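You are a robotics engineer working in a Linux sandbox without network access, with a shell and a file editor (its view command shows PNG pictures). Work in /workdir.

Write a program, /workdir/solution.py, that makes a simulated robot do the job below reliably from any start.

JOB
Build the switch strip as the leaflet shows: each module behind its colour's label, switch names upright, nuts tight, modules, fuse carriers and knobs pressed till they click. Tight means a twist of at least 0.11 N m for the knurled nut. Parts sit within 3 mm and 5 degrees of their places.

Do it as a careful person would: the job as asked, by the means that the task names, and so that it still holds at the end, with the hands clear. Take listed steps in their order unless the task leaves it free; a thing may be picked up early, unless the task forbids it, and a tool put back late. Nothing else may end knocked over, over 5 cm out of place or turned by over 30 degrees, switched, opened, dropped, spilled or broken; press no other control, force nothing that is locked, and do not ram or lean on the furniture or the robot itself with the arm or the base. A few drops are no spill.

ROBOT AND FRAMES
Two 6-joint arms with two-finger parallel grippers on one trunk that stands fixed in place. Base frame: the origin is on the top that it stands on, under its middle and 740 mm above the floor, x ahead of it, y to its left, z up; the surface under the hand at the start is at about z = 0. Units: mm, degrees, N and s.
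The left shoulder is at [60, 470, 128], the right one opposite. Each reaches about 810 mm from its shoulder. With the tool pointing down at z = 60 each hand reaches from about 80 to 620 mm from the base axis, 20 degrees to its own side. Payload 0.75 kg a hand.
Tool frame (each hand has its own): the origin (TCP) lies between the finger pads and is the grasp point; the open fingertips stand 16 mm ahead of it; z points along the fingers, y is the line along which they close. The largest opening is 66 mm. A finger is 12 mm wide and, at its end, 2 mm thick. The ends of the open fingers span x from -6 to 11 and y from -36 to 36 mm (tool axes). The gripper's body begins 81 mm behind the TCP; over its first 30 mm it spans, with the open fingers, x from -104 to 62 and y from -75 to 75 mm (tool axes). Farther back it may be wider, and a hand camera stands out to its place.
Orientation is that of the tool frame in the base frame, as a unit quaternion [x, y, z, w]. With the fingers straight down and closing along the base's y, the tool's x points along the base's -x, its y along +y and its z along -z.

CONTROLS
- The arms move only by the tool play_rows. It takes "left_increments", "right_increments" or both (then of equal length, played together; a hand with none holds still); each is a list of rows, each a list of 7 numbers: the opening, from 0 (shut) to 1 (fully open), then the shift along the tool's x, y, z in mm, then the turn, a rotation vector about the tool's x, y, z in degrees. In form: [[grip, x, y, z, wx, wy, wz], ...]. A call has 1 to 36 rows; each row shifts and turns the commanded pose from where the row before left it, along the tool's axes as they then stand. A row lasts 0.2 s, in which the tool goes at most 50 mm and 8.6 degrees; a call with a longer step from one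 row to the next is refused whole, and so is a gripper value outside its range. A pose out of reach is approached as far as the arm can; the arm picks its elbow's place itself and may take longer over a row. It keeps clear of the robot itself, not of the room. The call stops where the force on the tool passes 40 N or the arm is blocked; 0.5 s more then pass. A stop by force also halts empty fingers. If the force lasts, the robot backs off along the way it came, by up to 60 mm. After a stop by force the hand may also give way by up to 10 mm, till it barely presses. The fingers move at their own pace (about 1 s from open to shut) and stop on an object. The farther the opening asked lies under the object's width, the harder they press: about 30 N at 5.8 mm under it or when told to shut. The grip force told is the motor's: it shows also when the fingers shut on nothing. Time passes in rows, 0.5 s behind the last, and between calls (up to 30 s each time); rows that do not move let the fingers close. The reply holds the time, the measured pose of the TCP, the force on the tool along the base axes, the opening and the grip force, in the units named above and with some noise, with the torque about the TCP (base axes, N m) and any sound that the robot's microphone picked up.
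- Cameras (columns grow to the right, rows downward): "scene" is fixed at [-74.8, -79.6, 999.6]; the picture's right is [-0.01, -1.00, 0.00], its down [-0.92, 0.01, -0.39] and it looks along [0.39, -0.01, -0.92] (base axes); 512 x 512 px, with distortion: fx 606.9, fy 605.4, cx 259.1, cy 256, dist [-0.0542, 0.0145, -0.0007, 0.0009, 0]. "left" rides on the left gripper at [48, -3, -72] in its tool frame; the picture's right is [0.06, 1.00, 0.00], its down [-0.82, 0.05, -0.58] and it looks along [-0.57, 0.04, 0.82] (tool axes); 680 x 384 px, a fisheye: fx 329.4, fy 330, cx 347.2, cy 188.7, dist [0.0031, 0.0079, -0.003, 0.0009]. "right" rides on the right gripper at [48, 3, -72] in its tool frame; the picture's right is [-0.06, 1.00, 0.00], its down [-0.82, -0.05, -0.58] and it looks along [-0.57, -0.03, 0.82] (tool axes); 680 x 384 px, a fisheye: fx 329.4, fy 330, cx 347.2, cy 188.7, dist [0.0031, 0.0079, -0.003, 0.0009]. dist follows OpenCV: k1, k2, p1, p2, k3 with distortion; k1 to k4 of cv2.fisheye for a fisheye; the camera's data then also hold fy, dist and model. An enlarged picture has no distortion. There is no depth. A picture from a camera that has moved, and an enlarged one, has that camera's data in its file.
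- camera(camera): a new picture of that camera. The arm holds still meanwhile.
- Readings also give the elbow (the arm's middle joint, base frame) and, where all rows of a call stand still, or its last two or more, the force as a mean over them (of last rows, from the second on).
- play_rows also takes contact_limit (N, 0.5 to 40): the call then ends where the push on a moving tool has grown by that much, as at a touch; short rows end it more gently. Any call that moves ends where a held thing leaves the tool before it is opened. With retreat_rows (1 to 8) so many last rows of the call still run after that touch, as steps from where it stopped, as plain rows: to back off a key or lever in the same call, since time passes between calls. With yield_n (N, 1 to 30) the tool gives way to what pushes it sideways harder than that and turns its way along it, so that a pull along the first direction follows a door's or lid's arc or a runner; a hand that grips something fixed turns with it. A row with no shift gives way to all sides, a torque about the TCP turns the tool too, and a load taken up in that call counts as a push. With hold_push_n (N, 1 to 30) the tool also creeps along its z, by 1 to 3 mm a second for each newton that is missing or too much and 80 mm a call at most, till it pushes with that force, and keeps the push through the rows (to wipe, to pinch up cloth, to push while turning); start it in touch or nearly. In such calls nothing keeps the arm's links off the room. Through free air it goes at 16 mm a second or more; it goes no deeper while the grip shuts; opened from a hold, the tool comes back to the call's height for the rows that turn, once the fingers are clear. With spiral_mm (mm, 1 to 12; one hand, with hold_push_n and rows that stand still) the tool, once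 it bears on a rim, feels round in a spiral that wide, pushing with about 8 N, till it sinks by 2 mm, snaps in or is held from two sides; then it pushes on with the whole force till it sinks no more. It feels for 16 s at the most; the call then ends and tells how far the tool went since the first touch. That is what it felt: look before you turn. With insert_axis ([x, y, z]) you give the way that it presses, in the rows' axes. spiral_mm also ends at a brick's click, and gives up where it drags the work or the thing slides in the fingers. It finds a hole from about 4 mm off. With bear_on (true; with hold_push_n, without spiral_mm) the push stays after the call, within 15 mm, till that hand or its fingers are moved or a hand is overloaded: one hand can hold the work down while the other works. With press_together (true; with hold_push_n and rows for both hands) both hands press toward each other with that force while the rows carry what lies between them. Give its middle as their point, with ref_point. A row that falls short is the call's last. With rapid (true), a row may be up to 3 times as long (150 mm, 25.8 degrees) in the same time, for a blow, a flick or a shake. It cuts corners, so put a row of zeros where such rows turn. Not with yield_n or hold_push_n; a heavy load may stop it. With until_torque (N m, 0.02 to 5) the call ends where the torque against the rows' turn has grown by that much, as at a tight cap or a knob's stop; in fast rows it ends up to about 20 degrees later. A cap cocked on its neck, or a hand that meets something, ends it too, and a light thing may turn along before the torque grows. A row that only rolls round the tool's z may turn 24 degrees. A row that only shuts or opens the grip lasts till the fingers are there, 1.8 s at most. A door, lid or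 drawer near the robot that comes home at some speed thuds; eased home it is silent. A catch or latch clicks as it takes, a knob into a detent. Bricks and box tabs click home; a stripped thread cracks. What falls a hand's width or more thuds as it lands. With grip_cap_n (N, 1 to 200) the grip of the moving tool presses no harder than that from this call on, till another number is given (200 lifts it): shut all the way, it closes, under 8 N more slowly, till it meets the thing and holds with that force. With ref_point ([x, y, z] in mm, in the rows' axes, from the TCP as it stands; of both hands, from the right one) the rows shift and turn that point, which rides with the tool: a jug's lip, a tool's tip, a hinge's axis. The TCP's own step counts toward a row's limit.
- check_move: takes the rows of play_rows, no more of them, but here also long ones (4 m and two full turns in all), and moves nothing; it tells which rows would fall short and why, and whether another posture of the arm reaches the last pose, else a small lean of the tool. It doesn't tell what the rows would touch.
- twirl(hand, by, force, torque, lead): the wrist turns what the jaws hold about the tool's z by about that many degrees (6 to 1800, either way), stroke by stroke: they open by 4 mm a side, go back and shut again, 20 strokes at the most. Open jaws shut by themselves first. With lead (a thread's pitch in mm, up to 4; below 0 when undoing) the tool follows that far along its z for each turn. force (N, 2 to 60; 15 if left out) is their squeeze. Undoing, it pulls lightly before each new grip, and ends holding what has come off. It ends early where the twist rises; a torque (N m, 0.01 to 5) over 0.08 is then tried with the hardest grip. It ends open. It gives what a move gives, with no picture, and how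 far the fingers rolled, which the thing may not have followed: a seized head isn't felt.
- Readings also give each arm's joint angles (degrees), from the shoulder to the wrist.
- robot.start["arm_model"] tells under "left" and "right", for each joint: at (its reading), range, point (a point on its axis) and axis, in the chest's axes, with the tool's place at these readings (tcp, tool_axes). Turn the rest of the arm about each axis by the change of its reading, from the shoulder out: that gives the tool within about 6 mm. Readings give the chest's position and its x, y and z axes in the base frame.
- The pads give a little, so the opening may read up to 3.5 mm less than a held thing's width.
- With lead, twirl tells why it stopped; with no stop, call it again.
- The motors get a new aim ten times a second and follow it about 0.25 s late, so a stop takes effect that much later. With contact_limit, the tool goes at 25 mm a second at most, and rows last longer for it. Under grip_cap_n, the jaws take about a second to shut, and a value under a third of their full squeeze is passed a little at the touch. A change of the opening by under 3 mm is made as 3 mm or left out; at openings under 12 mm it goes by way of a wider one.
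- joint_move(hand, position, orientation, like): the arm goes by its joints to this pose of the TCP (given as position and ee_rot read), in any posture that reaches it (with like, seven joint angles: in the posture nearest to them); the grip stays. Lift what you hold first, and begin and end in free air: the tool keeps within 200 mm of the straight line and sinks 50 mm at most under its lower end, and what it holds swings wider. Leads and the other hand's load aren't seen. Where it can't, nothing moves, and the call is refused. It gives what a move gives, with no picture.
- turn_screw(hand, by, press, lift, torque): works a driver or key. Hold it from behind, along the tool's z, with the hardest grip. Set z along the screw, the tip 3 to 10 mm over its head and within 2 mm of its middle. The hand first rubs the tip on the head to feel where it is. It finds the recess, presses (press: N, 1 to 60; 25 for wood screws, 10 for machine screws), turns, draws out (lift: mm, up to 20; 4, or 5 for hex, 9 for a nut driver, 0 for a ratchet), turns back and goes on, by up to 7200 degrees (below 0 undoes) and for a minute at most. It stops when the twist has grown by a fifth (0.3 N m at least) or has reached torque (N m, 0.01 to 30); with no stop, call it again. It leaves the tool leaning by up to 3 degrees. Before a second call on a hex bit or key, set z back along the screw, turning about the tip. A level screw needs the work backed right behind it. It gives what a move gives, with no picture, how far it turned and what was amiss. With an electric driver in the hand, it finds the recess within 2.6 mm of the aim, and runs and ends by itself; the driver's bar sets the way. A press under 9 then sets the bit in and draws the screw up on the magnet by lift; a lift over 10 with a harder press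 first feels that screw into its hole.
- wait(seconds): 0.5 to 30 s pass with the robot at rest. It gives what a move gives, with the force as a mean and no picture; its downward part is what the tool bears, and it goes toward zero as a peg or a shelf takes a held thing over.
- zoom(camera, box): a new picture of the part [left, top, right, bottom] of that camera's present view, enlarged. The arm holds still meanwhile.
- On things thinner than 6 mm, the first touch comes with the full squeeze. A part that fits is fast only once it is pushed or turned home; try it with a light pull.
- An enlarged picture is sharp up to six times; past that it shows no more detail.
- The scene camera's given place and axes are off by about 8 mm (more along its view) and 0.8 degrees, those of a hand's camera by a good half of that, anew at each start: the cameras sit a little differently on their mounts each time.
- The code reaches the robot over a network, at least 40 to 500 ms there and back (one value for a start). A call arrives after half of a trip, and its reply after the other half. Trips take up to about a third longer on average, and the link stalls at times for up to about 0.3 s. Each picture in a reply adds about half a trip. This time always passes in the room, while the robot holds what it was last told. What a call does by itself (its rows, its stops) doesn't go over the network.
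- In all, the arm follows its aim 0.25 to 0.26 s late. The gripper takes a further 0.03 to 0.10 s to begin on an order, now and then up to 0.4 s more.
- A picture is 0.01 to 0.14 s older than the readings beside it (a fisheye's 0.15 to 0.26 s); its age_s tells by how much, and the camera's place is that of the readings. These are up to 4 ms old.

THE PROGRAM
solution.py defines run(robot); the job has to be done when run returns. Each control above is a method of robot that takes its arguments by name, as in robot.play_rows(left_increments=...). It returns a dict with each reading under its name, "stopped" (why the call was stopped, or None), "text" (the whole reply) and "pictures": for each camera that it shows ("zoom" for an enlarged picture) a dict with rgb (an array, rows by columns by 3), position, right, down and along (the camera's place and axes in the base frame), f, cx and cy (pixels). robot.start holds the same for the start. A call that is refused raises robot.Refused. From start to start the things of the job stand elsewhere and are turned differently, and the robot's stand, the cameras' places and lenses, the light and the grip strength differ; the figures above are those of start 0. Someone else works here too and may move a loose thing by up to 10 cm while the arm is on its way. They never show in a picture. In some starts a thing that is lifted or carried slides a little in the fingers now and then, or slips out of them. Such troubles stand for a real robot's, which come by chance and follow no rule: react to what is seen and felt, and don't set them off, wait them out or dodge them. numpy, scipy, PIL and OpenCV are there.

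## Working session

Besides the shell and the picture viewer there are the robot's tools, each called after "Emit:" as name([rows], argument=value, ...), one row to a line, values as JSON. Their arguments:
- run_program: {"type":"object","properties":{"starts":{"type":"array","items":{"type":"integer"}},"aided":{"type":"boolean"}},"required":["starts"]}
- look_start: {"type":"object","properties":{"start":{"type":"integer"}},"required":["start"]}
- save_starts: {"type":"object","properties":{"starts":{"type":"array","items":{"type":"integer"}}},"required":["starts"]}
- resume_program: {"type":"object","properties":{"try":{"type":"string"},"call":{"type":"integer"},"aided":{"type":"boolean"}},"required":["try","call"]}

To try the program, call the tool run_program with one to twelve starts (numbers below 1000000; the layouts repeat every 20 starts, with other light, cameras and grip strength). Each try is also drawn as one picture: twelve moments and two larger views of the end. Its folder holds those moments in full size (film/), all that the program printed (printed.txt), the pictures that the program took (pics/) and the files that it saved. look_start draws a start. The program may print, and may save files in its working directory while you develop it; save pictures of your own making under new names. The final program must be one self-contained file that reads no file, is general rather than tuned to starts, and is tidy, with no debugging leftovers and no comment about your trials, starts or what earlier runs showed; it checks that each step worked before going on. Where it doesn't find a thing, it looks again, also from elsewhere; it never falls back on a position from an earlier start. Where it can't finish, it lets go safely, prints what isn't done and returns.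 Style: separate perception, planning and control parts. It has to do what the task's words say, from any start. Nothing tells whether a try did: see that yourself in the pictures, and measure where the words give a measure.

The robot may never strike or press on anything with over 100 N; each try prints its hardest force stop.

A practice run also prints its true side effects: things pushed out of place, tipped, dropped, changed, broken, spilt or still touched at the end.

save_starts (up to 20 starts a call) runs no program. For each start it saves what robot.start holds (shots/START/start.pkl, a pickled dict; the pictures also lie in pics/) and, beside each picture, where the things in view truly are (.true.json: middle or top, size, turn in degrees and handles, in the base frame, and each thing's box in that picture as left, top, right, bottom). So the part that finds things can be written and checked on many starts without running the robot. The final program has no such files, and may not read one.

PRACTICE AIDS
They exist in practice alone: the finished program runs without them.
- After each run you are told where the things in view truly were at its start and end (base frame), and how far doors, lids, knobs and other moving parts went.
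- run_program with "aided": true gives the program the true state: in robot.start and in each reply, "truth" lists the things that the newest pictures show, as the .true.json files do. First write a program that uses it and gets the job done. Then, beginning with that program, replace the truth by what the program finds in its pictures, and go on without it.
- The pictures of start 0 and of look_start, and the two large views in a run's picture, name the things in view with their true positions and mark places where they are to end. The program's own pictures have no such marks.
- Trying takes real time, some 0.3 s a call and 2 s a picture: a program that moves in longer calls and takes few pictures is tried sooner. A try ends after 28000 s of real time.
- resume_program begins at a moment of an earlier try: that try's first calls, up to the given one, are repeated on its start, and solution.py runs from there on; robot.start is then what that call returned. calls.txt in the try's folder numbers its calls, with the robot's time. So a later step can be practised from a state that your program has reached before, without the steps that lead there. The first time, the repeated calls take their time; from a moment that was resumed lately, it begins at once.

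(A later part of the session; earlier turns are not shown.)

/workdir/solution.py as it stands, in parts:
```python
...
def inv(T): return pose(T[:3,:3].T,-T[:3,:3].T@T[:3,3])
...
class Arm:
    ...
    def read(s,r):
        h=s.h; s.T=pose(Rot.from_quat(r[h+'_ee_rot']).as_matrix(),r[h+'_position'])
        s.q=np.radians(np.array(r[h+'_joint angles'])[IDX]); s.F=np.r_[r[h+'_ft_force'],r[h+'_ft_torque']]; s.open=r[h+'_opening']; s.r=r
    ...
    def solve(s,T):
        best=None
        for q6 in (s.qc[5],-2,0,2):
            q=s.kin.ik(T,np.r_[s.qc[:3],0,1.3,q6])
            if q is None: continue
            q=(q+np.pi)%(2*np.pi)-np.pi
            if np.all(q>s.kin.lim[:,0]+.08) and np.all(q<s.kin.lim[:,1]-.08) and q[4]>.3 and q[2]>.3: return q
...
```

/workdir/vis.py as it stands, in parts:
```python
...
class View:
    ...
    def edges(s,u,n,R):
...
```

View /workdir/tmp/a.png

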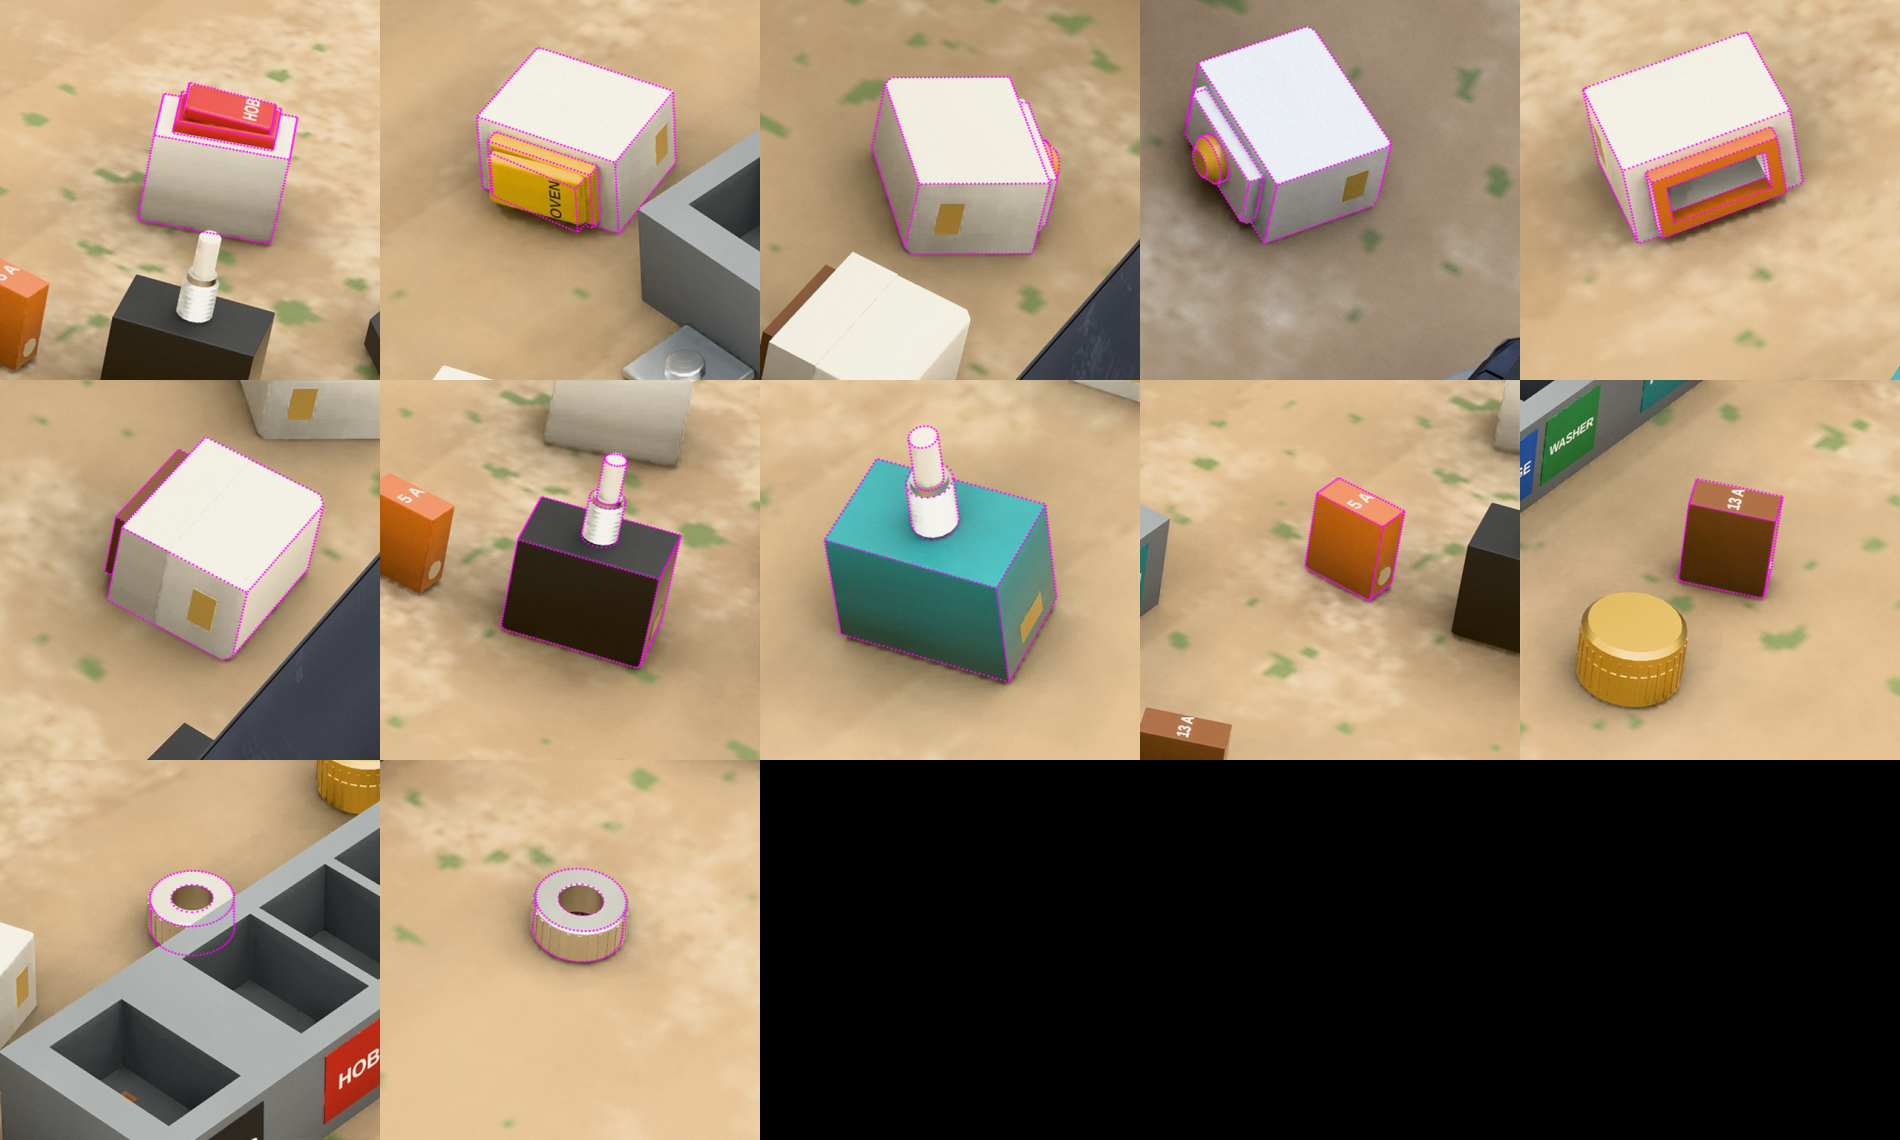

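```bash
cd /workdir; df -h . | tail -1; mkdir -p src
cat > src/a_geometry.py <<'E'
"""Builds the switch strip that the leaflet shows.

Each arm is first calibrated against the screwed-down frame. The hand cameras then find the parts by
matching solid models to the pictures, and every part goes through the same cycle: look, turn it upright
or pass it to the other arm if need be, grip, line up by sight, press home, check.

Sections: geometry, the kit, perception, the arm's model, planning, control, the job.
Units are mm, N and radians; a pose is a 4 x 4 matrix in the base frame unless its name says otherwise.
"""
import itertools
from dataclasses import dataclass, field

import cv2
import numpy as np
from scipy.optimize import linear_sum_assignment
from scipy.spatial import ConvexHull
from scipy.spatial.transform import Rotation

# ======================================================================================================
# Geometry
# ======================================================================================================

DEG = np.pi / 180
X, Y, Z = np.eye(3)
DOWN = np.diag([-1.0, 1.0, -1.0])


def turn(vector):
    """Rotation matrix of a rotation vector, or a stack of them."""
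    return Rotation.from_rotvec(vector).as_matrix()


def turn_vector(rotation):
    return Rotation.from_matrix(rotation).as_rotvec()


def about(axis, degrees):
    return turn(np.multiply.outer(degrees, axis) * DEG)


def pose(rotation=np.eye(3), position=(0, 0, 0)):
    rotation, position = np.asarray(rotation), np.asarray(position)
    result = np.zeros(np.broadcast_shapes(rotation.shape[:-2], position.shape[:-1]) + (4, 4))
    result[..., :3, :3], result[..., :3, 3], result[..., 3, 3] = rotation, position, 1
    return result


def shift(x=0.0, y=0.0, z=0.0):
    return pose(position=(x, y, z))


def inverse(frame):
    return pose(frame[:3, :3].T, -frame[:3, :3].T @ frame[:3, 3])


def apply(frame, points):
    return np.asarray(points) @ np.swapaxes(frame[..., :3, :3], -1, -2) + (
        frame[:3, 3] if frame.ndim == 2 else frame[..., None, :3, 3])


def offset(frame, other):
    """Shift and turn (six numbers, in the axes of frame) that lead from frame to other."""
    step = inverse(frame) @ other
    return np.r_[step[:3, 3], turn_vector(step[:3, :3])]


def nudge(frame, step):
    return frame @ pose(turn(step[3:]), step[:3])


def between(start, end, count):
    """Poses at even steps on the straight way from start (left out) to end."""
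    share = np.arange(1, count + 1)[:, None] / count
    swing = turn_vector(end[:3, :3] @ start[:3, :3].T)
    return pose(turn(share * swing) @ start[:3, :3], start[:3, 3] + share * (end[:3, 3] - start[:3, 3]))


def heading(frame):
    """Direction of the frame's x axis seen from above, in degrees."""
    return np.arctan2(frame[1, 0], frame[0, 0]) / DEG


def norm(vectors):
    return np.linalg.norm(vectors, axis=-1)


def block(width, length, bottom, top, x=0.0, y=0.0):
    return np.array([[x + i * width / 2, y + j * length / 2, z]
                     for i in (-1, 1) for j in (-1, 1) for z in (bottom, top)])


def rings(*levels, sides=24):
    """Corners of a body of revolution given as (radius, height) pairs."""
    angle = np.arange(sides) * 2 * np.pi / sides
    return np.vstack([np.c_[r * np.cos(angle), r * np.sin(angle), np.full(sides, z)] for r, z in levels])


class Solid:
    """A convex body, less some convex hollows that do not overlap each other."""

    def __init__(self, corners, hollows=(), crease=50):
        self.corners = np.array(corners, float)
        self.hollows = list(hollows)
        hull = ConvexHull(self.corners)
        normals = hull.equations[:, :3]
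        self.planes = np.unique(hull.equations.round(6), axis=0)
        self.edges = []
        for face, (triangle, neighbours) in enumerate(zip(hull.simplices, hull.neighbors)):
            for k, other in enumerate(neighbours):
                flatness = normals[face] @ normals[other]
                if face < other and flatness < 1 - 1e-6:
                    a, b = self.corners[np.delete(triangle, k)]
                    self.edges.append((a, b, normals[face], normals[other], flatness < np.cos(crease * DEG)))

    def distance(self, points):
        """How far points lie outside (never more than the true distance); negative inside."""
        return (points @ self.planes[:, :3].T + self.planes[:, 3]).max(-1)

    def span(self, eye, rays):
        slope = rays @ self.planes[:, :3].T
        slope = np.where(np.abs(slope) < 1e-9, 1e-9, slope)
        reach = -(self.planes[:, :3] @ eye + self.planes[:, 3]) / slope
        return np.where(slope < 0, reach, -np.inf).max(1), np.where(slope > 0, reach, np.inf).min(1)

    def crossed(self, eye, rays):
        """Share of each ray from the eye that runs through material."""
        near, far = self.span(eye, rays)
        near, far = np.maximum(near, 0), np.minimum(far, 1)
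        share = np.maximum(far - near, 0)
        if share.any():
            for hollow in self.hollows:
                first, last = hollow.span(eye, rays)
                share -= np.maximum(np.minimum(far, last) - np.maximum(near, first), 0)
        return share


class Shape:
    """Solids with points strewn along those of their edges that a picture can show."""

    def __init__(self, solids, spacing=1.5, shows=None, markings=()):
        self.solids = solids
        self.corners = np.vstack([solid.corners for solid in solids])
        self.low, self.high = self.corners.min(0), self.corners.max(0)
        bodies = solids + [hollow for solid in solids for hollow in solid.hollows] + list(markings)
        samples = []
        for a, b, left, right, crease in (edge for body in bodies for edge in body.edges):
            count = max(1, round(norm(b - a) / spacing))
            for share in (np.arange(count) + 0.5) / count:
                point = a + (b - a) * share
                if shows is None or shows(point):
                    samples.append((point, (b - a) / norm(b - a), left, right, crease))
        self.points, self.tangents, self.left, self.right, self.crease = map(np.array, zip(*samples))

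    def hides(self, eye, points):
        rays = points - eye
        least = 0.15 / norm(rays)
        return np.any([solid.crossed(eye, rays) > least for solid in self.solids], axis=0)

    def seen_from(self, eye):
        """Indices of the points that lie on a visible crease or outline."""
        sight = eye - self.points
        outline = ((sight * self.left).sum(1) > 0) != ((sight * self.right).sum(1) > 0)
        index = np.flatnonzero(self.crease | outline)
        return index[~self.hides(eye, self.points[index])]


E
cat > src/d_arm.py <<'E'
# ======================================================================================================
# The arm's model
# ======================================================================================================

JOINTS = [0, 1, 3, 4, 5, 6]


class Kinematics:
    """Waist, shoulder, elbow and a three-axis wrist. Angles count about +z or +y of the upright arm."""

    def __init__(self, model, chest):
        points = np.array(model["point"])[JOINTS]
        axes = np.array(model["axis"])[JOINTS]
        side = np.sign(axes[0, 2])
        self.signs = np.array([side, 1, 1, side, 1, side])
        self.limits = np.sort(np.array(model["range"])[JOINTS] * self.signs[:, None], axis=1) * DEG
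        self.shoulder = points[1] + np.round(chest)
        angles = self.angles(model["at"])
        upper = (points[2] - points[1]) @ turn(Z * angles[0]) @ turn(Y * angles[1])
        self.upper = upper * (1, 0, 1)
        self.forearm = norm(points[4] - points[2])
        self.hand = norm(np.array(model["tcp"]) - points[4])

    def angles(self, reading):
        return np.array(reading)[JOINTS] * self.signs * DEG

    def chain(self, angles):
        """Tool pose, and a point on each joint's axis with that axis. Takes a stack of postures too."""
        angles = np.asarray(angles)
        rotation = np.eye(3)
        point = np.broadcast_to(self.shoulder, angles.shape[:-1] + (3,))
        links = (0 * Z, self.upper, 0 * Z, self.forearm * Z, 0 * Z, self.hand * Z)
        points, axes = [], []
        for joint, (axis, link) in enumerate(zip((Z, Y, Y, Z, Y, Z), links)):
            rotation = rotation @ turn(angles[..., joint, None] * axis)
            points.append(point)
            axes.append(rotation @ axis)
            point = point + rotation @ link
        return pose(rotation, point), np.stack(points, -2), np.stack(axes, -2)

    def forward(self, angles):
        return self.chain(angles)[0]

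    def backward(self, tool):
        """The elbow-up posture for a tool pose, or a stack of them; NaN where it is out of reach."""
        x, y, z = np.moveaxis(tool[..., :3, 3] - self.hand * tool[..., :3, 2] - self.shoulder, -1, 0)
        radius, upper = np.hypot(x, y), norm(self.upper)
        span, crook = np.hypot(radius, z), np.arctan2(self.upper[0], self.upper[2])
        cosine = (span ** 2 - upper ** 2 - self.forearm ** 2) / (2 * upper * self.forearm)
        bend = np.arccos(np.clip(cosine, -1, 1))
        lean = np.arctan2(radius, z) - np.arctan2(self.forearm * np.sin(bend), upper + self.forearm * np.cos(bend))
        waist = np.arctan2(y, x)
        forearm = turn(np.multiply.outer(waist, Z)) @ turn(np.multiply.outer(lean + bend, Y))
        wrist = np.swapaxes(forearm, -1, -2) @ tool[..., :3, :3]
        angles = np.stack([waist, lean - crook, bend + crook,
                           np.arctan2(wrist[..., 1, 2], wrist[..., 0, 2]),
                           np.arccos(np.clip(wrist[..., 2, 2], -1, 1)),
                           np.arctan2(wrist[..., 2, 1], -wrist[..., 2, 0])], -1)
        return np.where(cosine[..., None] < 1, angles, np.nan)

    def load(self, angles):
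        """Lever (m) of a weight at the hand about each joint: the joints sag in proportion to it."""
        tool, points, axes = self.chain(angles)
        hand = tool[..., :3, 3] + tool[..., :3, :3] @ np.array([-15.0, 0.0, -120.0])
        return -np.cross(axes, hand[..., None, :] - points)[..., 2] / 1000


class ArmModel:
    """Where an arm and its camera truly are for given motor angles."""

    # Prior spread of the unknowns: zero error and sag of each joint, shift and turn of the camera.
    SPREAD = np.r_[np.array([0.3, 0.6, 0.6, 4, 4, 4]) * DEG, np.array([0.01, 1, 1, 3, 3, 0.01]) * DEG,
                   4, 4, 4, np.full(3, 0.35 * DEG)]

    def __init__(self, kinematics, stated_mount):
        self.kinematics = kinematics
        self.stated_mount = stated_mount
        self.errors = np.zeros(len(self.SPREAD))

    @property
    def mount(self):
        """Pose of the camera in the tool frame."""
        return nudge(self.stated_mount, self.errors[12:])

    def true_angles(self, motors):
        return motors + self.errors[:6] + self.errors[6:12] * self.kinematics.load(motors)

    def tool(self, motors):
        return self.kinematics.forward(self.true_angles(motors))

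    def motors(self, tool):
        """Motor angles that put the tool at a pose, or at each of a stack; NaN where none do."""
        angles = self.kinematics.backward(tool) - self.errors[:6]
        return angles - self.errors[6:12] * self.kinematics.load(np.nan_to_num(angles))


class Calibration:
    """Least-squares estimate of both arms' errors and the frame's place from sightings of the frame."""

    PLACE_SPREAD = np.r_[100, 100, 0.7, 0.05 * DEG, 0.05 * DEG, 20 * DEG]
    ARM_NOISE = np.r_[0.3, 0.3, 0.3, np.full(3, 0.08 * DEG)]

    def __init__(self, models):
        self.models = list(models)
        self.level_guess = None
        self.place_error = np.zeros(6)
        self.sightings = []
        self.mount_sightings = []

    @property
    def frame(self):
        return nudge(self.level_guess, self.place_error)

    def add_frame(self, model, motors, match):
        """match: the frame as fitted in a picture taken at these motor angles."""
        if self.level_guess is None:
            seen = model.tool(motors) @ model.mount @ match.seen
            self.level_guess = pose(about(Z, heading(seen)), (*seen[:2, 3], 0))
        carry = self._carry(inverse(match.seen))
        covariance = np.linalg.inv(match.information) + carry @ np.diag(self.ARM_NOISE ** 2) @ carry.T
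        self.sightings.append((model, motors, match.seen, np.linalg.inv(covariance)))
        self._solve()

    def add_fingers(self, model, match):
        """match: the tool frame as fitted to the fingers in a picture."""
        covariance = np.linalg.inv(match.information) + np.diag(np.r_[np.full(3, 0.1), np.full(3, 0.1 * DEG)] ** 2)
        self.mount_sightings.append((model, match.seen, np.linalg.inv(covariance)))
        if self.sightings:
            self._solve()

    @staticmethod
    def _carry(frame):
        """Turns a small motion given in the axes of frame into one in the axes that frame is given in."""
        rotation, position = frame[:3, :3], frame[:3, 3]
        return np.block([[rotation, np.cross(position, rotation.T).T], [np.zeros((3, 3)), rotation]])

    def _solve(self):
        size = len(ArmModel.SPREAD)
        prior = np.diag(np.concatenate([ArmModel.SPREAD] * len(self.models) + [self.PLACE_SPREAD]) ** -2.0)
        for _ in range(3):
            values = np.concatenate([model.errors for model in self.models] + [self.place_error])
            normal, gradient = prior.copy(), -prior @ values
            for model, slopes, placed, error, weight in self._equations():
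                jacobian = np.zeros((6, len(values)))
                first = self.models.index(model) * size
                jacobian[:, first:first + size] = slopes
                jacobian[:, -6:] = -np.eye(6) * placed
                weight = weight / max(1.0, np.sqrt(error @ weight @ error) / 5)
                normal += jacobian.T @ weight @ jacobian
                gradient += jacobian.T @ weight @ error
            values += np.linalg.solve(normal, gradient)
            for k, model in enumerate(self.models):
                model.errors = values[k * size:(k + 1) * size]
            self.place_error = values[-6:]

    def _equations(self):
        for model, motors, seen, weight in self.sightings:
            tool, points, axes = model.kinematics.chain(model.true_angles(motors))
            placed = tool @ model.mount @ seen
            joints = self._carry(inverse(placed)) @ np.c_[np.cross(points, axes), axes].T
            slopes = np.c_[joints, joints * model.kinematics.load(motors), self._carry(inverse(seen))]
            yield model, slopes, True, offset(placed, self.frame), weight
        for model, seen, weight in self.mount_sightings:
            slopes = np.c_[np.zeros((6, 12)), self._carry(inverse(seen))]
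            yield model, slopes, False, offset(model.mount @ seen, np.eye(4)), weight


E
cat > src/b_kit.py <<'E'
# ======================================================================================================
# The kit
# ======================================================================================================

POCKETS = (-130, -84, -56, -28, 0, 28, 56, 84, 130)
FRAME_TOP, POCKET_FLOOR, MODULE_TOP, FASCIA_TOP = 30.0, 8.0, 40.0, 43.0


def frame_shape():
    pockets = [Solid(block(24.6, 40.6, POCKET_FLOOR, FRAME_TOP, x)) for x in POCKETS]
    contacts = [Solid(block(12, 4, POCKET_FLOOR, POCKET_FLOOR + 0.15, x, y)) for x in POCKETS for y in (-11, 11)]
    return Shape([Solid(block(304, 56, 0, FRAME_TOP), pockets)], 3.0, markings=contacts,
                 shows=lambda p: p[2] > FRAME_TOP - 0.01 or abs(p[2] - POCKET_FLOOR - 0.15) < 0.01)


FRAME = frame_shape()


E
cat > src/c_perception.py <<'E'
# ======================================================================================================
# Perception
# ======================================================================================================


def camera_pose(picture):
    axes = np.array([picture["right"], picture["down"], picture["along"]]).T
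    return pose(Rotation.from_matrix(axes).as_matrix(), picture["position"])


@dataclass
class Match:
    """A shape fitted to a picture."""
    seen: np.ndarray          # its pose in the camera's frame
    support: float = 0.0      # share of its visible edge points that lie on an edge of the picture
    count: int = 0            # number of those points
    information: np.ndarray = field(default_factory=lambda: np.eye(6) * 1e-6)


class View:
    """An enlarged (pinhole) picture, the true pose of its camera and the things known to be in the way."""

    def __init__(self, picture, camera, blockers=()):
        self.camera = camera
        self.blockers = list(blockers)
        self.focal = picture["f"]
        self.centre = np.array([picture["cx"], picture["cy"]]) - 0.5
        rgb = picture["rgb"].astype(np.float32)
        self.image = cv2.GaussianBlur(rgb, (0, 0), 1.0)
        self.linear = cv2.GaussianBlur((rgb / 255) ** 2.2, (0, 0), 1.0)
        self.size = np.array(rgb.shape[1::-1])
        self._grains = {}

    def pixels(self, points):
        """Picture coordinates of points given in the camera's frame."""
        return self.focal * points[..., :2] / np.maximum(points[..., 2:], 1e-3) + self.centre

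    def on_plane(self, pixels, height):
        """Where the lines of sight through pixels meet the level plane at a height."""
        pixels = np.asarray(pixels, float)
        rays = np.concatenate([(pixels - self.centre) / self.focal, np.ones(pixels.shape[:-1] + (1,))], -1)
        rays = rays @ self.camera[:3, :3].T
        eye = self.camera[:3, 3]
        return eye + rays * (height - eye[2]) / np.minimum(rays[..., 2:], -1e-3)

    @staticmethod
    def sample(image, pixels):
        flat = pixels.reshape(-1, pixels.shape[-2], 2).astype(np.float32)
        values = cv2.remap(image, flat, None, cv2.INTER_LINEAR)
        return values.reshape(pixels.shape[:-1] + image.shape[2:])

    def shows(self, points, border=4):
        """Which points (camera frame) lie in the picture with no blocker before them."""
        pixels = self.pixels(points)
        free = (pixels > border).all(1) & (pixels < self.size - 1 - border).all(1) & (points[:, 2] > 10)
        for shape, seen in self.blockers:
            if free.any():
                back = inverse(seen)
                free[free] = ~shape.hides(back[:3, 3], apply(back, points[free]))
        return free

    def edge_points(self, shape, seen):
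        """The shape's visible edge points: their indices, pixels and the edges' normals in the picture."""
        index = shape.seen_from(inverse(seen)[:3, 3])
        index = index[self.shows(apply(seen, shape.points[index]))]
        points = apply(seen, shape.points[index])
        pixels = self.pixels(points)
        along = self.pixels(points + 0.1 * shape.tangents[index] @ seen[:3, :3].T) - pixels
        broadside = norm(along) > 0.02 * self.focal / points[:, 2]
        along = along[broadside] / norm(along[broadside])[:, None]
        return index[broadside], pixels[broadside], along[:, ::-1] * (-1, 1)

    def _slopes(self, image, pixels, normals, steps):
        line = pixels[:, None] + normals[:, None] * steps[..., None]
        side = normals[:, None, ::-1] * (1.5, -1.5)
        profile = sum(self.sample(image, line + k * side) for k in (-1, 0, 1))
        return norm(profile[:, 2:] - profile[:, :-2]) / 6

    def nearest_edges(self, pixels, normals, reach):
        """Distance along each normal to the likeliest edge within reach, and that edge's strength."""
        def summit(a, b, c):
            return np.clip(0.5 * (a - c) / np.minimum(a - 2 * b + c, -1e-6), -1, 1)

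        steps = np.arange(-reach - 2, reach + 3)
        slope = self._slopes(self.image, pixels, normals, steps)
        inner, steps = slope[:, 1:-1], steps[2:-2]
        merit = np.where((inner >= slope[:, :-2]) & (inner > slope[:, 2:]), np.minimum(inner, 12 + 0.1 * inner), 0)
        merit = merit * np.exp(-0.5 * (steps / (0.6 * reach)) ** 2)
        rows, best = np.arange(len(pixels)), merit.argmax(1)
        distance = steps[best] + summit(*(slope[rows, best + k] for k in range(3)))
        if reach <= 3:
            # A lens blurs light, not pixel values: only in linear light does an edge keep its place.
            fine = self._slopes(self.linear, pixels, normals, distance[:, None] + np.arange(-2, 3))
            distance = distance + summit(*np.log(fine + 1e-6).T)
        return distance, np.where(merit.max(1) > 0, inner[rows, best], 0)

    def fit(self, shape, seen, spread, reaches=(10, 7, 5, 3, 2, 2), prior=None):
        """Draws a shape onto the picture's edges. spread: how far (mm, degrees; along and about the shape's
        axes) it is expected to lie from prior, which is where it starts unless given."""
        prior = seen if prior is None else prior
        stiffness = (np.asarray(spread, float) * (1, 1, 1, DEG, DEG, DEG)) ** -2
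        for reach in reaches:
            index, pixels, normals = self.edge_points(shape, seen)
            if len(index) < 12:
                return Match(seen)
            distance, strength = self.nearest_edges(pixels, normals, reach)
            targets, own = pixels + normals * distance[:, None], shape.points[index]
            trust = np.clip((strength - 1.5) / 6, 0, 1)
            for tolerance in (0.5, 0.3, 0.2):
                points = apply(seen, own)
                misses = ((targets - self.pixels(points)) * normals).sum(1)
                pull = np.c_[normals, -(normals * points[:, :2]).sum(1) / points[:, 2]] * self.focal / points[:, 2:]
                pull = pull @ seen[:3, :3]
                jacobian = np.c_[pull, np.cross(own, pull)]
                weights = trust / (1 + (misses / (reach * tolerance)) ** 2) ** 2 * 4 / reach ** 2
                information = jacobian.T @ (jacobian * weights[:, None])
                gradient = jacobian.T @ (weights * misses) + stiffness * offset(seen, prior)
                seen = nudge(seen, np.linalg.solve(information + np.diag(stiffness), gradient))
        support = (trust * np.exp(-0.5 * (misses / 0.9) ** 2)).mean()
        return Match(seen, float(support), len(index), information + np.eye(6) * 1e-6)

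    def grain(self, blur):
        """Direction of the picture's edges, as the cosine and sine of twice its angle, spread by blur."""
        if blur not in self._grains:
            gx = cv2.Sobel(self.image, -1, 1, 0, scale=1 / 8)
            gy = cv2.Sobel(self.image, -1, 0, 1, scale=1 / 8)
            xx, yy, xy = (gx * gx).sum(2), (gy * gy).sum(2), (gx * gy).sum(2)
            self._grains[blur] = cv2.GaussianBlur(
                np.dstack([xx - yy, 2 * xy]) / (xx + yy + 50)[..., None], (0, 0), blur)
        return self._grains[blur]

    def scan(self, shape, seen, trials, blur, most=200):
        """How well the edges that the shape shows at pose seen line up with the picture's at each trial."""
        index = shape.seen_from(inverse(seen)[:3, 3])
        index = index[np.linspace(0, len(index) - 1, min(most, len(index))).astype(int)]
        own, tangents = shape.points[index].astype(np.float32), shape.tangents[index].astype(np.float32)
        scores = []
        for first in range(0, len(trials), 2000):
            batch = trials[first:first + 2000].astype(np.float32)
            points = apply(batch, own)
            along = tangents @ np.swapaxes(batch[:, :3, :3], 1, 2)
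            u = along[..., 0] * points[..., 2] - points[..., 0] * along[..., 2]
            v = along[..., 1] * points[..., 2] - points[..., 1] * along[..., 2]
            grain = self.sample(self.grain(blur), self.pixels(points))
            agreement = (grain[..., 0] * (v * v - u * u) - grain[..., 1] * 2 * u * v) / (u * u + v * v + 1e-9)
            scores.append(agreement.mean(1))
        return np.concatenate(scores)


def best_apart(scores, places, count):
    """Indices of the best scores whose places (scaled) lie at least 1 apart."""
    scores, chosen = scores.copy(), []
    while len(chosen) < count and scores.max() > -np.inf:
        chosen.append(scores.argmax())
        scores[norm(places - places[chosen[-1]]) < 1] = -np.inf
    return chosen


def find_long_part(view, shape, xs, ys, headings, spread, tries=12):
    """Searches the table for the frame or the fascia, whose windows repeat: the best of several fits."""
    places = np.array(list(itertools.product(xs, ys, headings)), float)
    trials = inverse(view.camera) @ pose(about(Z, places[:, 2]), places * (1, 1, 0))
    scores = view.scan(shape, trials[len(trials) // 2], trials, 3.5)
    best = max((view.fit(shape, trials[k], spread, (12, 10, 8, 5, 3, 2))
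                for k in best_apart(scores, places / (10, 10, 5), tries)),
               key=lambda match: (match.support - 0.5) * match.count)
    return view.fit(shape, best.seen, spread, (6, 5, 4, 3, 3, 2, 2))


E
cat > src/f_control.py <<'E'
# ======================================================================================================
# Control
# ======================================================================================================

FULL_OPENING = 66.0


class Interrupted(Exception):
    """A step did not go as planned; the job looks again and retries."""


class Arm:
    """One arm with its gripper and camera.

    A joint only moves once its command leads it by the width of its friction, so the arm keeps track of
    that lead and reverses it ahead of each change of direction.
    """

    FRICTION = np.array([0.28, 0.62, 0.48, 0.25, 0.2, 0.36]) * DEG

    def __init__(self, robot, side):
        self.robot, self.side = robot, side
        start = robot.start
        self.kinematics = Kinematics(start["arm_model"][side], start["chest position"])
        self.friction = self.FRICTION.copy()
        self.lead = np.zeros(6)
        self.grip = FULL_OPENING
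        self._read(start)
        self.lens = start["pictures"][side]
        self.model = ArmModel(self.kinematics, inverse(self.kinematics.forward(self.motors)) @ camera_pose(self.lens))

    @property
    def tool(self):
        return self.model.tool(self.motors)

    def _read(self, reply):
        side = self.side
        self.reply = reply
        self.opening = reply[f"{side}_opening"]
        self.force = np.array(reply[f"{side}_ft_force"])
        coarse = self.kinematics.angles(reply[f"{side}_joint angles"])
        tool, points, axes = self.kinematics.chain(coarse)
        # Joint angles come rounded to a millimetre's worth; the position's reading is ten times finer.
        slopes = np.cross(axes, tool[:3, 3] - points).T
        miss = np.array(reply[f"{side}_position"]) - tool[:3, 3]
        self.motors = coarse + slopes.T @ np.linalg.solve(slopes @ slopes.T + 1e4 * np.eye(3), miss)

    def _play(self, commands, **options):
        """Sends commanded postures as rows, the first one counted from the command that stands."""
        for first in range(0, len(commands), 36):
            batch = commands[first:first + 36]
            before, lead_before = self.motors, self.lead
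            poses = self.kinematics.forward(np.vstack([before + lead_before, batch]))
            steps = [offset(a, b) / (1, 1, 1, DEG, DEG, DEG) for a, b in zip(poses, poses[1:])]
            rows = [[self.grip / FULL_OPENING, *map(float, step)] for step in steps]
            self._read(self.robot.play_rows(**{f"{self.side}_increments": rows}, **options))
            self.lead = batch[-1] - self.motors
            if self.reply["stopped"]:
                self.lead = np.zeros(6)
                raise Interrupted(self.reply["stopped"])

    def follow(self, postures, rest=1, **options):
        """Moves through postures, one to a row, and rests for some rows at the last."""
        before, lead_before = self.motors, self.lead
        leads, lead, anchor = [], self.lead, self.motors
        sense = np.zeros(6)
        for posture in postures:
            moving = np.abs(posture - anchor) > self.friction / 20
            sense = np.where(moving, np.sign(posture - anchor), sense)
            lead = np.where(moving, sense * self.friction, lead)
            anchor = np.where(moving, posture, anchor)
            leads.append(lead)
        commands = list(np.array(postures) + leads)
        self._play(np.array(commands + commands[-1:] * rest), **options)
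        self.trace = (before, lead_before, postures[-1], lead, self.motors, self.lead)
        # A joint that has followed leads by its friction, whatever the bookkeeping had made of it.
        followed = sense * (self.motors - before) > self.friction / 8
        self.lead = np.where(followed, sense * self.friction, np.clip(self.lead, -self.friction, self.friction))

    def posture(self, tool):
        motors = self.model.motors(tool)
        if np.isnan(motors).any():
            raise Interrupted("out of reach")
        return motors

    def swing(self, target, pace=30.0, **options):
        """Moves all joints evenly to a posture."""
        probe = self.kinematics.forward(np.linspace(self.motors, target, 13))
        steps = np.array([offset(a, b) for a, b in zip(probe, probe[1:])])
        count = int(12 * max(norm(steps[:, :3]).max() / pace, norm(steps[:, 3:]).max() / (6.5 * DEG))) + 1
        self.follow(np.linspace(self.motors, target, count + 1)[1:], **options)

    def line(self, tool, pace=15.0, **options):
        """Moves the tool straight to a pose, by at most pace mm a row."""
        step = offset(self.tool, tool)
        count = int(max(norm(step[:3]) / pace, norm(step[3:]) / (6 * DEG))) + 1
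        self.follow(self.posture(between(self.tool, tool, count)), **options)

    def settle(self, tool, within=0.3, tries=4):
        """Corrects by the readings until the tool stands at a pose close by. Tells whether it does."""
        for _ in range(tries + 1):
            miss = offset(self.tool, tool)
            if norm(miss[:3]) < within and norm(miss[3:]) < within * 0.8 * DEG:
                return True
            if _ < tries:
                self.line(tool, rest=2)
        return False

    def set_grip(self, opening, **options):
        self.grip = float(np.clip(opening, 0, FULL_OPENING))
        self._play(np.array([self.motors + self.lead]), **options)

    def picture(self, centre, half_width):
        """Enlarged picture of the square about a direction (camera frame) that is half_width (tangent) wide."""
        lens = self.lens
        middle = np.array(centre[:2]) / centre[2]
        corners = middle + half_width * np.array([[-1, -1], [1, -1], [-1, 1], [1, 1]])
        radius = norm(corners)
        angle = np.arctan(radius)
        bent = angle * (1 + sum(k * angle ** (2 * n + 2) for n, k in enumerate(lens["dist"])))
        pixels = corners * (bent / radius)[:, None] * (lens["f"], lens["fy"]) + (lens["cx"], lens["cy"])
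        size = lens["rgb"].shape[1::-1]
        box = np.r_[np.maximum(pixels.min(0), 0), np.minimum(pixels.max(0), size)]
        return self.zoom(box)

    def zoom(self, box):
        picture = self.robot.zoom(camera=self.side, box=[int(round(b)) for b in box])["pictures"]["zoom"]
        return picture


E
cat > src/dev.py <<'E'


# ---- development logging
import pickle, time, traceback
np.set_printoptions(precision=2, suppress=True, linewidth=170)
LOG = []
class Logged:
    def __init__(self, robot):
        self._r = robot; self.start = robot.start; self.Refused = robot.Refused
        LOG.append(('start', None, robot.start))
    def __getattr__(self, name):
        f = getattr(self._r, name)
        def call(**kw):
            try:
                r = f(**kw)
            except self.Refused as e:
                LOG.append((name, kw, dict(refused=str(e)))); raise
            lite = dict(r); lite['pictures'] = {c: {k: v for k, v in p.items() if k != 'rgb'} for c, p in r['pictures'].items()}
            LOG.append((name, kw, lite))
            return r
        return call
NOTES = []
def note(*a): NOTES.append((len(LOG) - 1,) + a)
_run = run
def run(robot):
    t = time.process_time()
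    try:
        _run(Logged(robot))
    except Exception:
        print(traceback.format_exc())
    pickle.dump((LOG, NOTES), open('log.pkl', 'wb'))
    print('cpu %.0f' % (time.process_time() - t), '.' * 10)
E
cat > e2.py <<'E'
def run(robot):
    arms={h:Arm(robot,h) for h in('left','right')}
    cal=Calibration([a.model for a in arms.values()])
    def park(a): a.swing(a.posture(pose(DOWN,[300,480 if a.side=='left' else -480,250])))
    def snap(a,tag,box=(130,0,560,300)):
        p=a.zoom(box); v=View(p,a.tool@a.model.mount); note('pic',tag,a.side,a.motors,a.opening); return v
    park(arms['left'])
    for h in ('right','left'):
        a=arms[h]; sg=1 if h=='left' else -1
        a.swing(a.posture(pose(DOWN@about(Y,10),[320,-60,260])),rest=2)
        v=snap(a,'first')
        if h=='right': m=find_long_part(v,FRAME,np.arange(220,460,4),np.arange(-260,120,4),np.arange(-108,-71,3),(20,20,20,5,5,5))
        else:
            f=cal.frame; m=find_long_part(v,FRAME,f[0,3]+np.arange(-48,49,4),f[1,3]+np.arange(-48,49,4),heading(f)+np.arange(-6,7,3),(20,20,20,5,5,5))
        print(h,'first',m.support,m.count); cal.add_frame(a.model,a.motors,m)
        for yaw,ty,tx,along,z in ((sg*-90,0,0,-sg*40,130),(sg*-150,10,sg*20,-sg*80,170),(sg*90*.8,0,0,-sg*110,140),(0,25,0,-sg*70,150),(sg*-60,-25,0,-sg*60,170)):
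            R=about(Z,yaw)@DOWN@about(Y,ty)@about(X,tx); C=R@a.model.mount[:3,:3]; ray=C@[0,-.33,1]
            aim=apply(cal.frame,[along,0,30]); eye=aim-ray*(z+72-30)/-ray[2]
            T=pose(R,eye-R@a.model.mount[:3,3]); q=a.model.motors(T)
            if np.isnan(q).any() or (np.abs(q)[[3,5]]>170*DEG).any() or q[4]>122*DEG: print('skip',yaw,q/DEG); continue
            a.swing(q,rest=2); v=snap(a,'cal')
            f=cal.frame; m=find_long_part(v,FRAME,f[0,3]+np.arange(-20,21,4),f[1,3]+np.arange(-20,21,4),heading(f)+np.arange(-3,4,3),(20,20,20,5,5,5),5)
            e=offset(v.camera@m.seen,f)/(1,1,1,DEG,DEG,DEG); cal.add_frame(a.model,a.motors,m)
            print(h,round(m.support,2),m.count,e,offset(a.tool@a.model.mount@m.seen,cal.frame)/(1,1,1,DEG,DEG,DEG))
        print(a.model.errors[:12]/DEG,a.model.errors[12:15],a.model.errors[15:]/DEG,cal.frame[:3,3],heading(cal.frame))
        yc=-300 if h=='right' else 170
        for x in (440,290,140):
            T=pose(DOWN@about(Y,10),[x,yc,300]); q=a.model.motors(T)
            if np.isnan(q).any() or q[4]>122*DEG: print('skip survey',x,q/DEG); T=pose(DOWN@about(Y,10),[x-20,yc+sg*60,250]); q=a.model.motors(T)
            a.swing(q,rest=2); snap(a,'survey')
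        if robot.start['truth'][0]['centre'][0] in (446,368,454,437):
            T=pose(DOWN,[200,sg*330,140]); a.swing(a.posture(T))
            for g in (66,48,30,12):
                a.set_grip(g); a.set_grip(g); snap(a,'fingers'); snap(a,'fingertips',(200,60,500,260))
            a.set_grip(66)
            rng=np.random.default_rng(0); T=pose(DOWN,[300,sg*100,110]); a.swing(a.posture(T))
            for k in range(8):
                T=nudge(T,rng.normal(size=6)*(1,1,1,.3*DEG,.3*DEG,.3*DEG)*(3 if k%2 else .7))
                for i in range(4):
                    a.line(T,rest=2); note('servo',h,k,i,a.trace,offset(a.tool,T))
        park(a)
    note('cal',{h:(a.model.errors,a.model.stated_mount) for h,a in arms.items()},cal.frame)
E
cat > build.sh <<'E'
#!/bin/bash
# build.sh [job file] : dev build
cat src/a_*.py src/b_*.py src/c_*.py src/d_*.py $(ls src/e_*.py 2>/dev/null) src/f_*.py ${@:-src/g_job.py} src/dev.py > solution.py
cp solution.py lib.py
python3 -m py_compile solution.py
E
chmod +x build.sh; ./build.sh e2.py; python3 - <<'E'
from lib import *
s=pickle.load(open('shots/3/start.pkl','rb'))
class R: start=s
for h in('left','right'):
    a=Arm(R,h); T=a.tool; print(T[:3,3],s[h+'_position'],a.motors/DEG,a.kinematics.backward(T)/DEG,a.model.stated_mount[:3,3],a.kinematics.upper,a.kinematics.forearm,a.kinematics.hand)
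    sg=1 if h=='left' else -1
    print(a.model.motors(pose(DOWN@about(Y,10),[320,-60,260]))/DEG,(pose(DOWN@about(Y,10))@a.model.mount)[:3,2])
    for x in (440,290,140): print(a.model.motors(pose(DOWN@about(Y,10),[x,-300 if h=='right' else 170,300]))/DEG)
E
```

```text
/dev/vda        252G  1.7G   80G   3% /
[307.01 174.93 253.19] [307.0, 174.9, 253.2] [-50.05   5.98  77.76  -0.03  97.38 -49.7 ] [-50.05   5.98  77.76  -0.03  97.38 -49.7 ] [ 47.21  -3.08 -71.06] [ 59.52  -0.   300.  ] 300.05212880431293 199.7438860140655
[nan nan nan nan nan nan] [ 0.42  0.04 -0.91]
[nan nan nan nan nan nan]
[-48.58  10.27  63.44  -8.12 112.73 -51.3 ]
[-69.08  -5.96  83.61  -9.7  105.73 -71.44]
[ 327.49 -127.52  216.51] [327.5, -127.5, 216.5] [52.01 15.93 71.    0.   94.38 51.6 ] [52.01 15.93 71.    0.   94.38 51.6 ] [ 47.79   3.15 -72.29] [ 59.56   0.   300.02] 299.93094205166625 199.75207132843454
[ 54.29  39.77  23.21   9.63 122.52  59.09] [ 0.42 -0.03 -0.91]
[ 22.29  22.83  44.56   4.44 121.8   24.33]
[ 32.71  -7.2   84.96   5.75 110.59  34.34]
[ 56.   -27.43 102.95   8.81 109.89  58.6 ]
```

```bash
cd /workdir && ls -la && wc -l src/* && cat build.sh
```

```text
total 152
drwxr-xr-x  9 agent agent  4096 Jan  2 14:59 .
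drwxr-xr-x 22 root  root   4096 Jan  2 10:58 ..
drwxr-xr-x  2 agent agent  4096 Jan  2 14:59 __pycache__
-rw-r--r--  1 agent agent  4519 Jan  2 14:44 base.py
-rwxr-xr-x  1 agent agent   234 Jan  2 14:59 build.sh
-rw-r--r--  1 agent agent  1437 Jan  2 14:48 dims.py
-rw-r--r--  1 agent agent  1555 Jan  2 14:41 e1.py
-rw-r--r--  1 agent agent  3071 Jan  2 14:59 e2.py
-rw-r--r--  1 agent agent 35167 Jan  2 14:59 lib.py
-rw-r--r--  1 agent agent   771 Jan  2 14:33 mont.py
drwxr-xr-x  2 agent agent  4096 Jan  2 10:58 pics
drwxr-xr-x 10 agent agent  4096 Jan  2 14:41 runs
drwxr-xr-x 22 agent agent  4096 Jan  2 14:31 shots
-rw-r--r--  1 agent agent 35167 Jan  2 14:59 solution.py
drwxr-xr-x  2 agent agent  4096 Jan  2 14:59 src
drwxr-xr-x  3 agent agent  4096 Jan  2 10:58 start0
drwxr-xr-x  2 agent agent  4096 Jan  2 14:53 tmp
-rw-r--r--  1 agent agent  8587 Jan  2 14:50 vis.py
  166 src/a_geometry.py
   18 src/b_kit.py
  169 src/c_perception.py
  167 src/d_arm.py
   32 src/dev.py
  130 src/f_control.py
  682 total
#!/bin/bash
# build.sh [job file] : dev build
cat src/a_*.py src/b_*.py src/c_*.py src/d_*.py $(ls src/e_*.py 2>/dev/null) src/f_*.py ${@:-src/g_job.py} src/dev.py > solution.py
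cp solution.py lib.py
python3 -m py_compile solution.py
```

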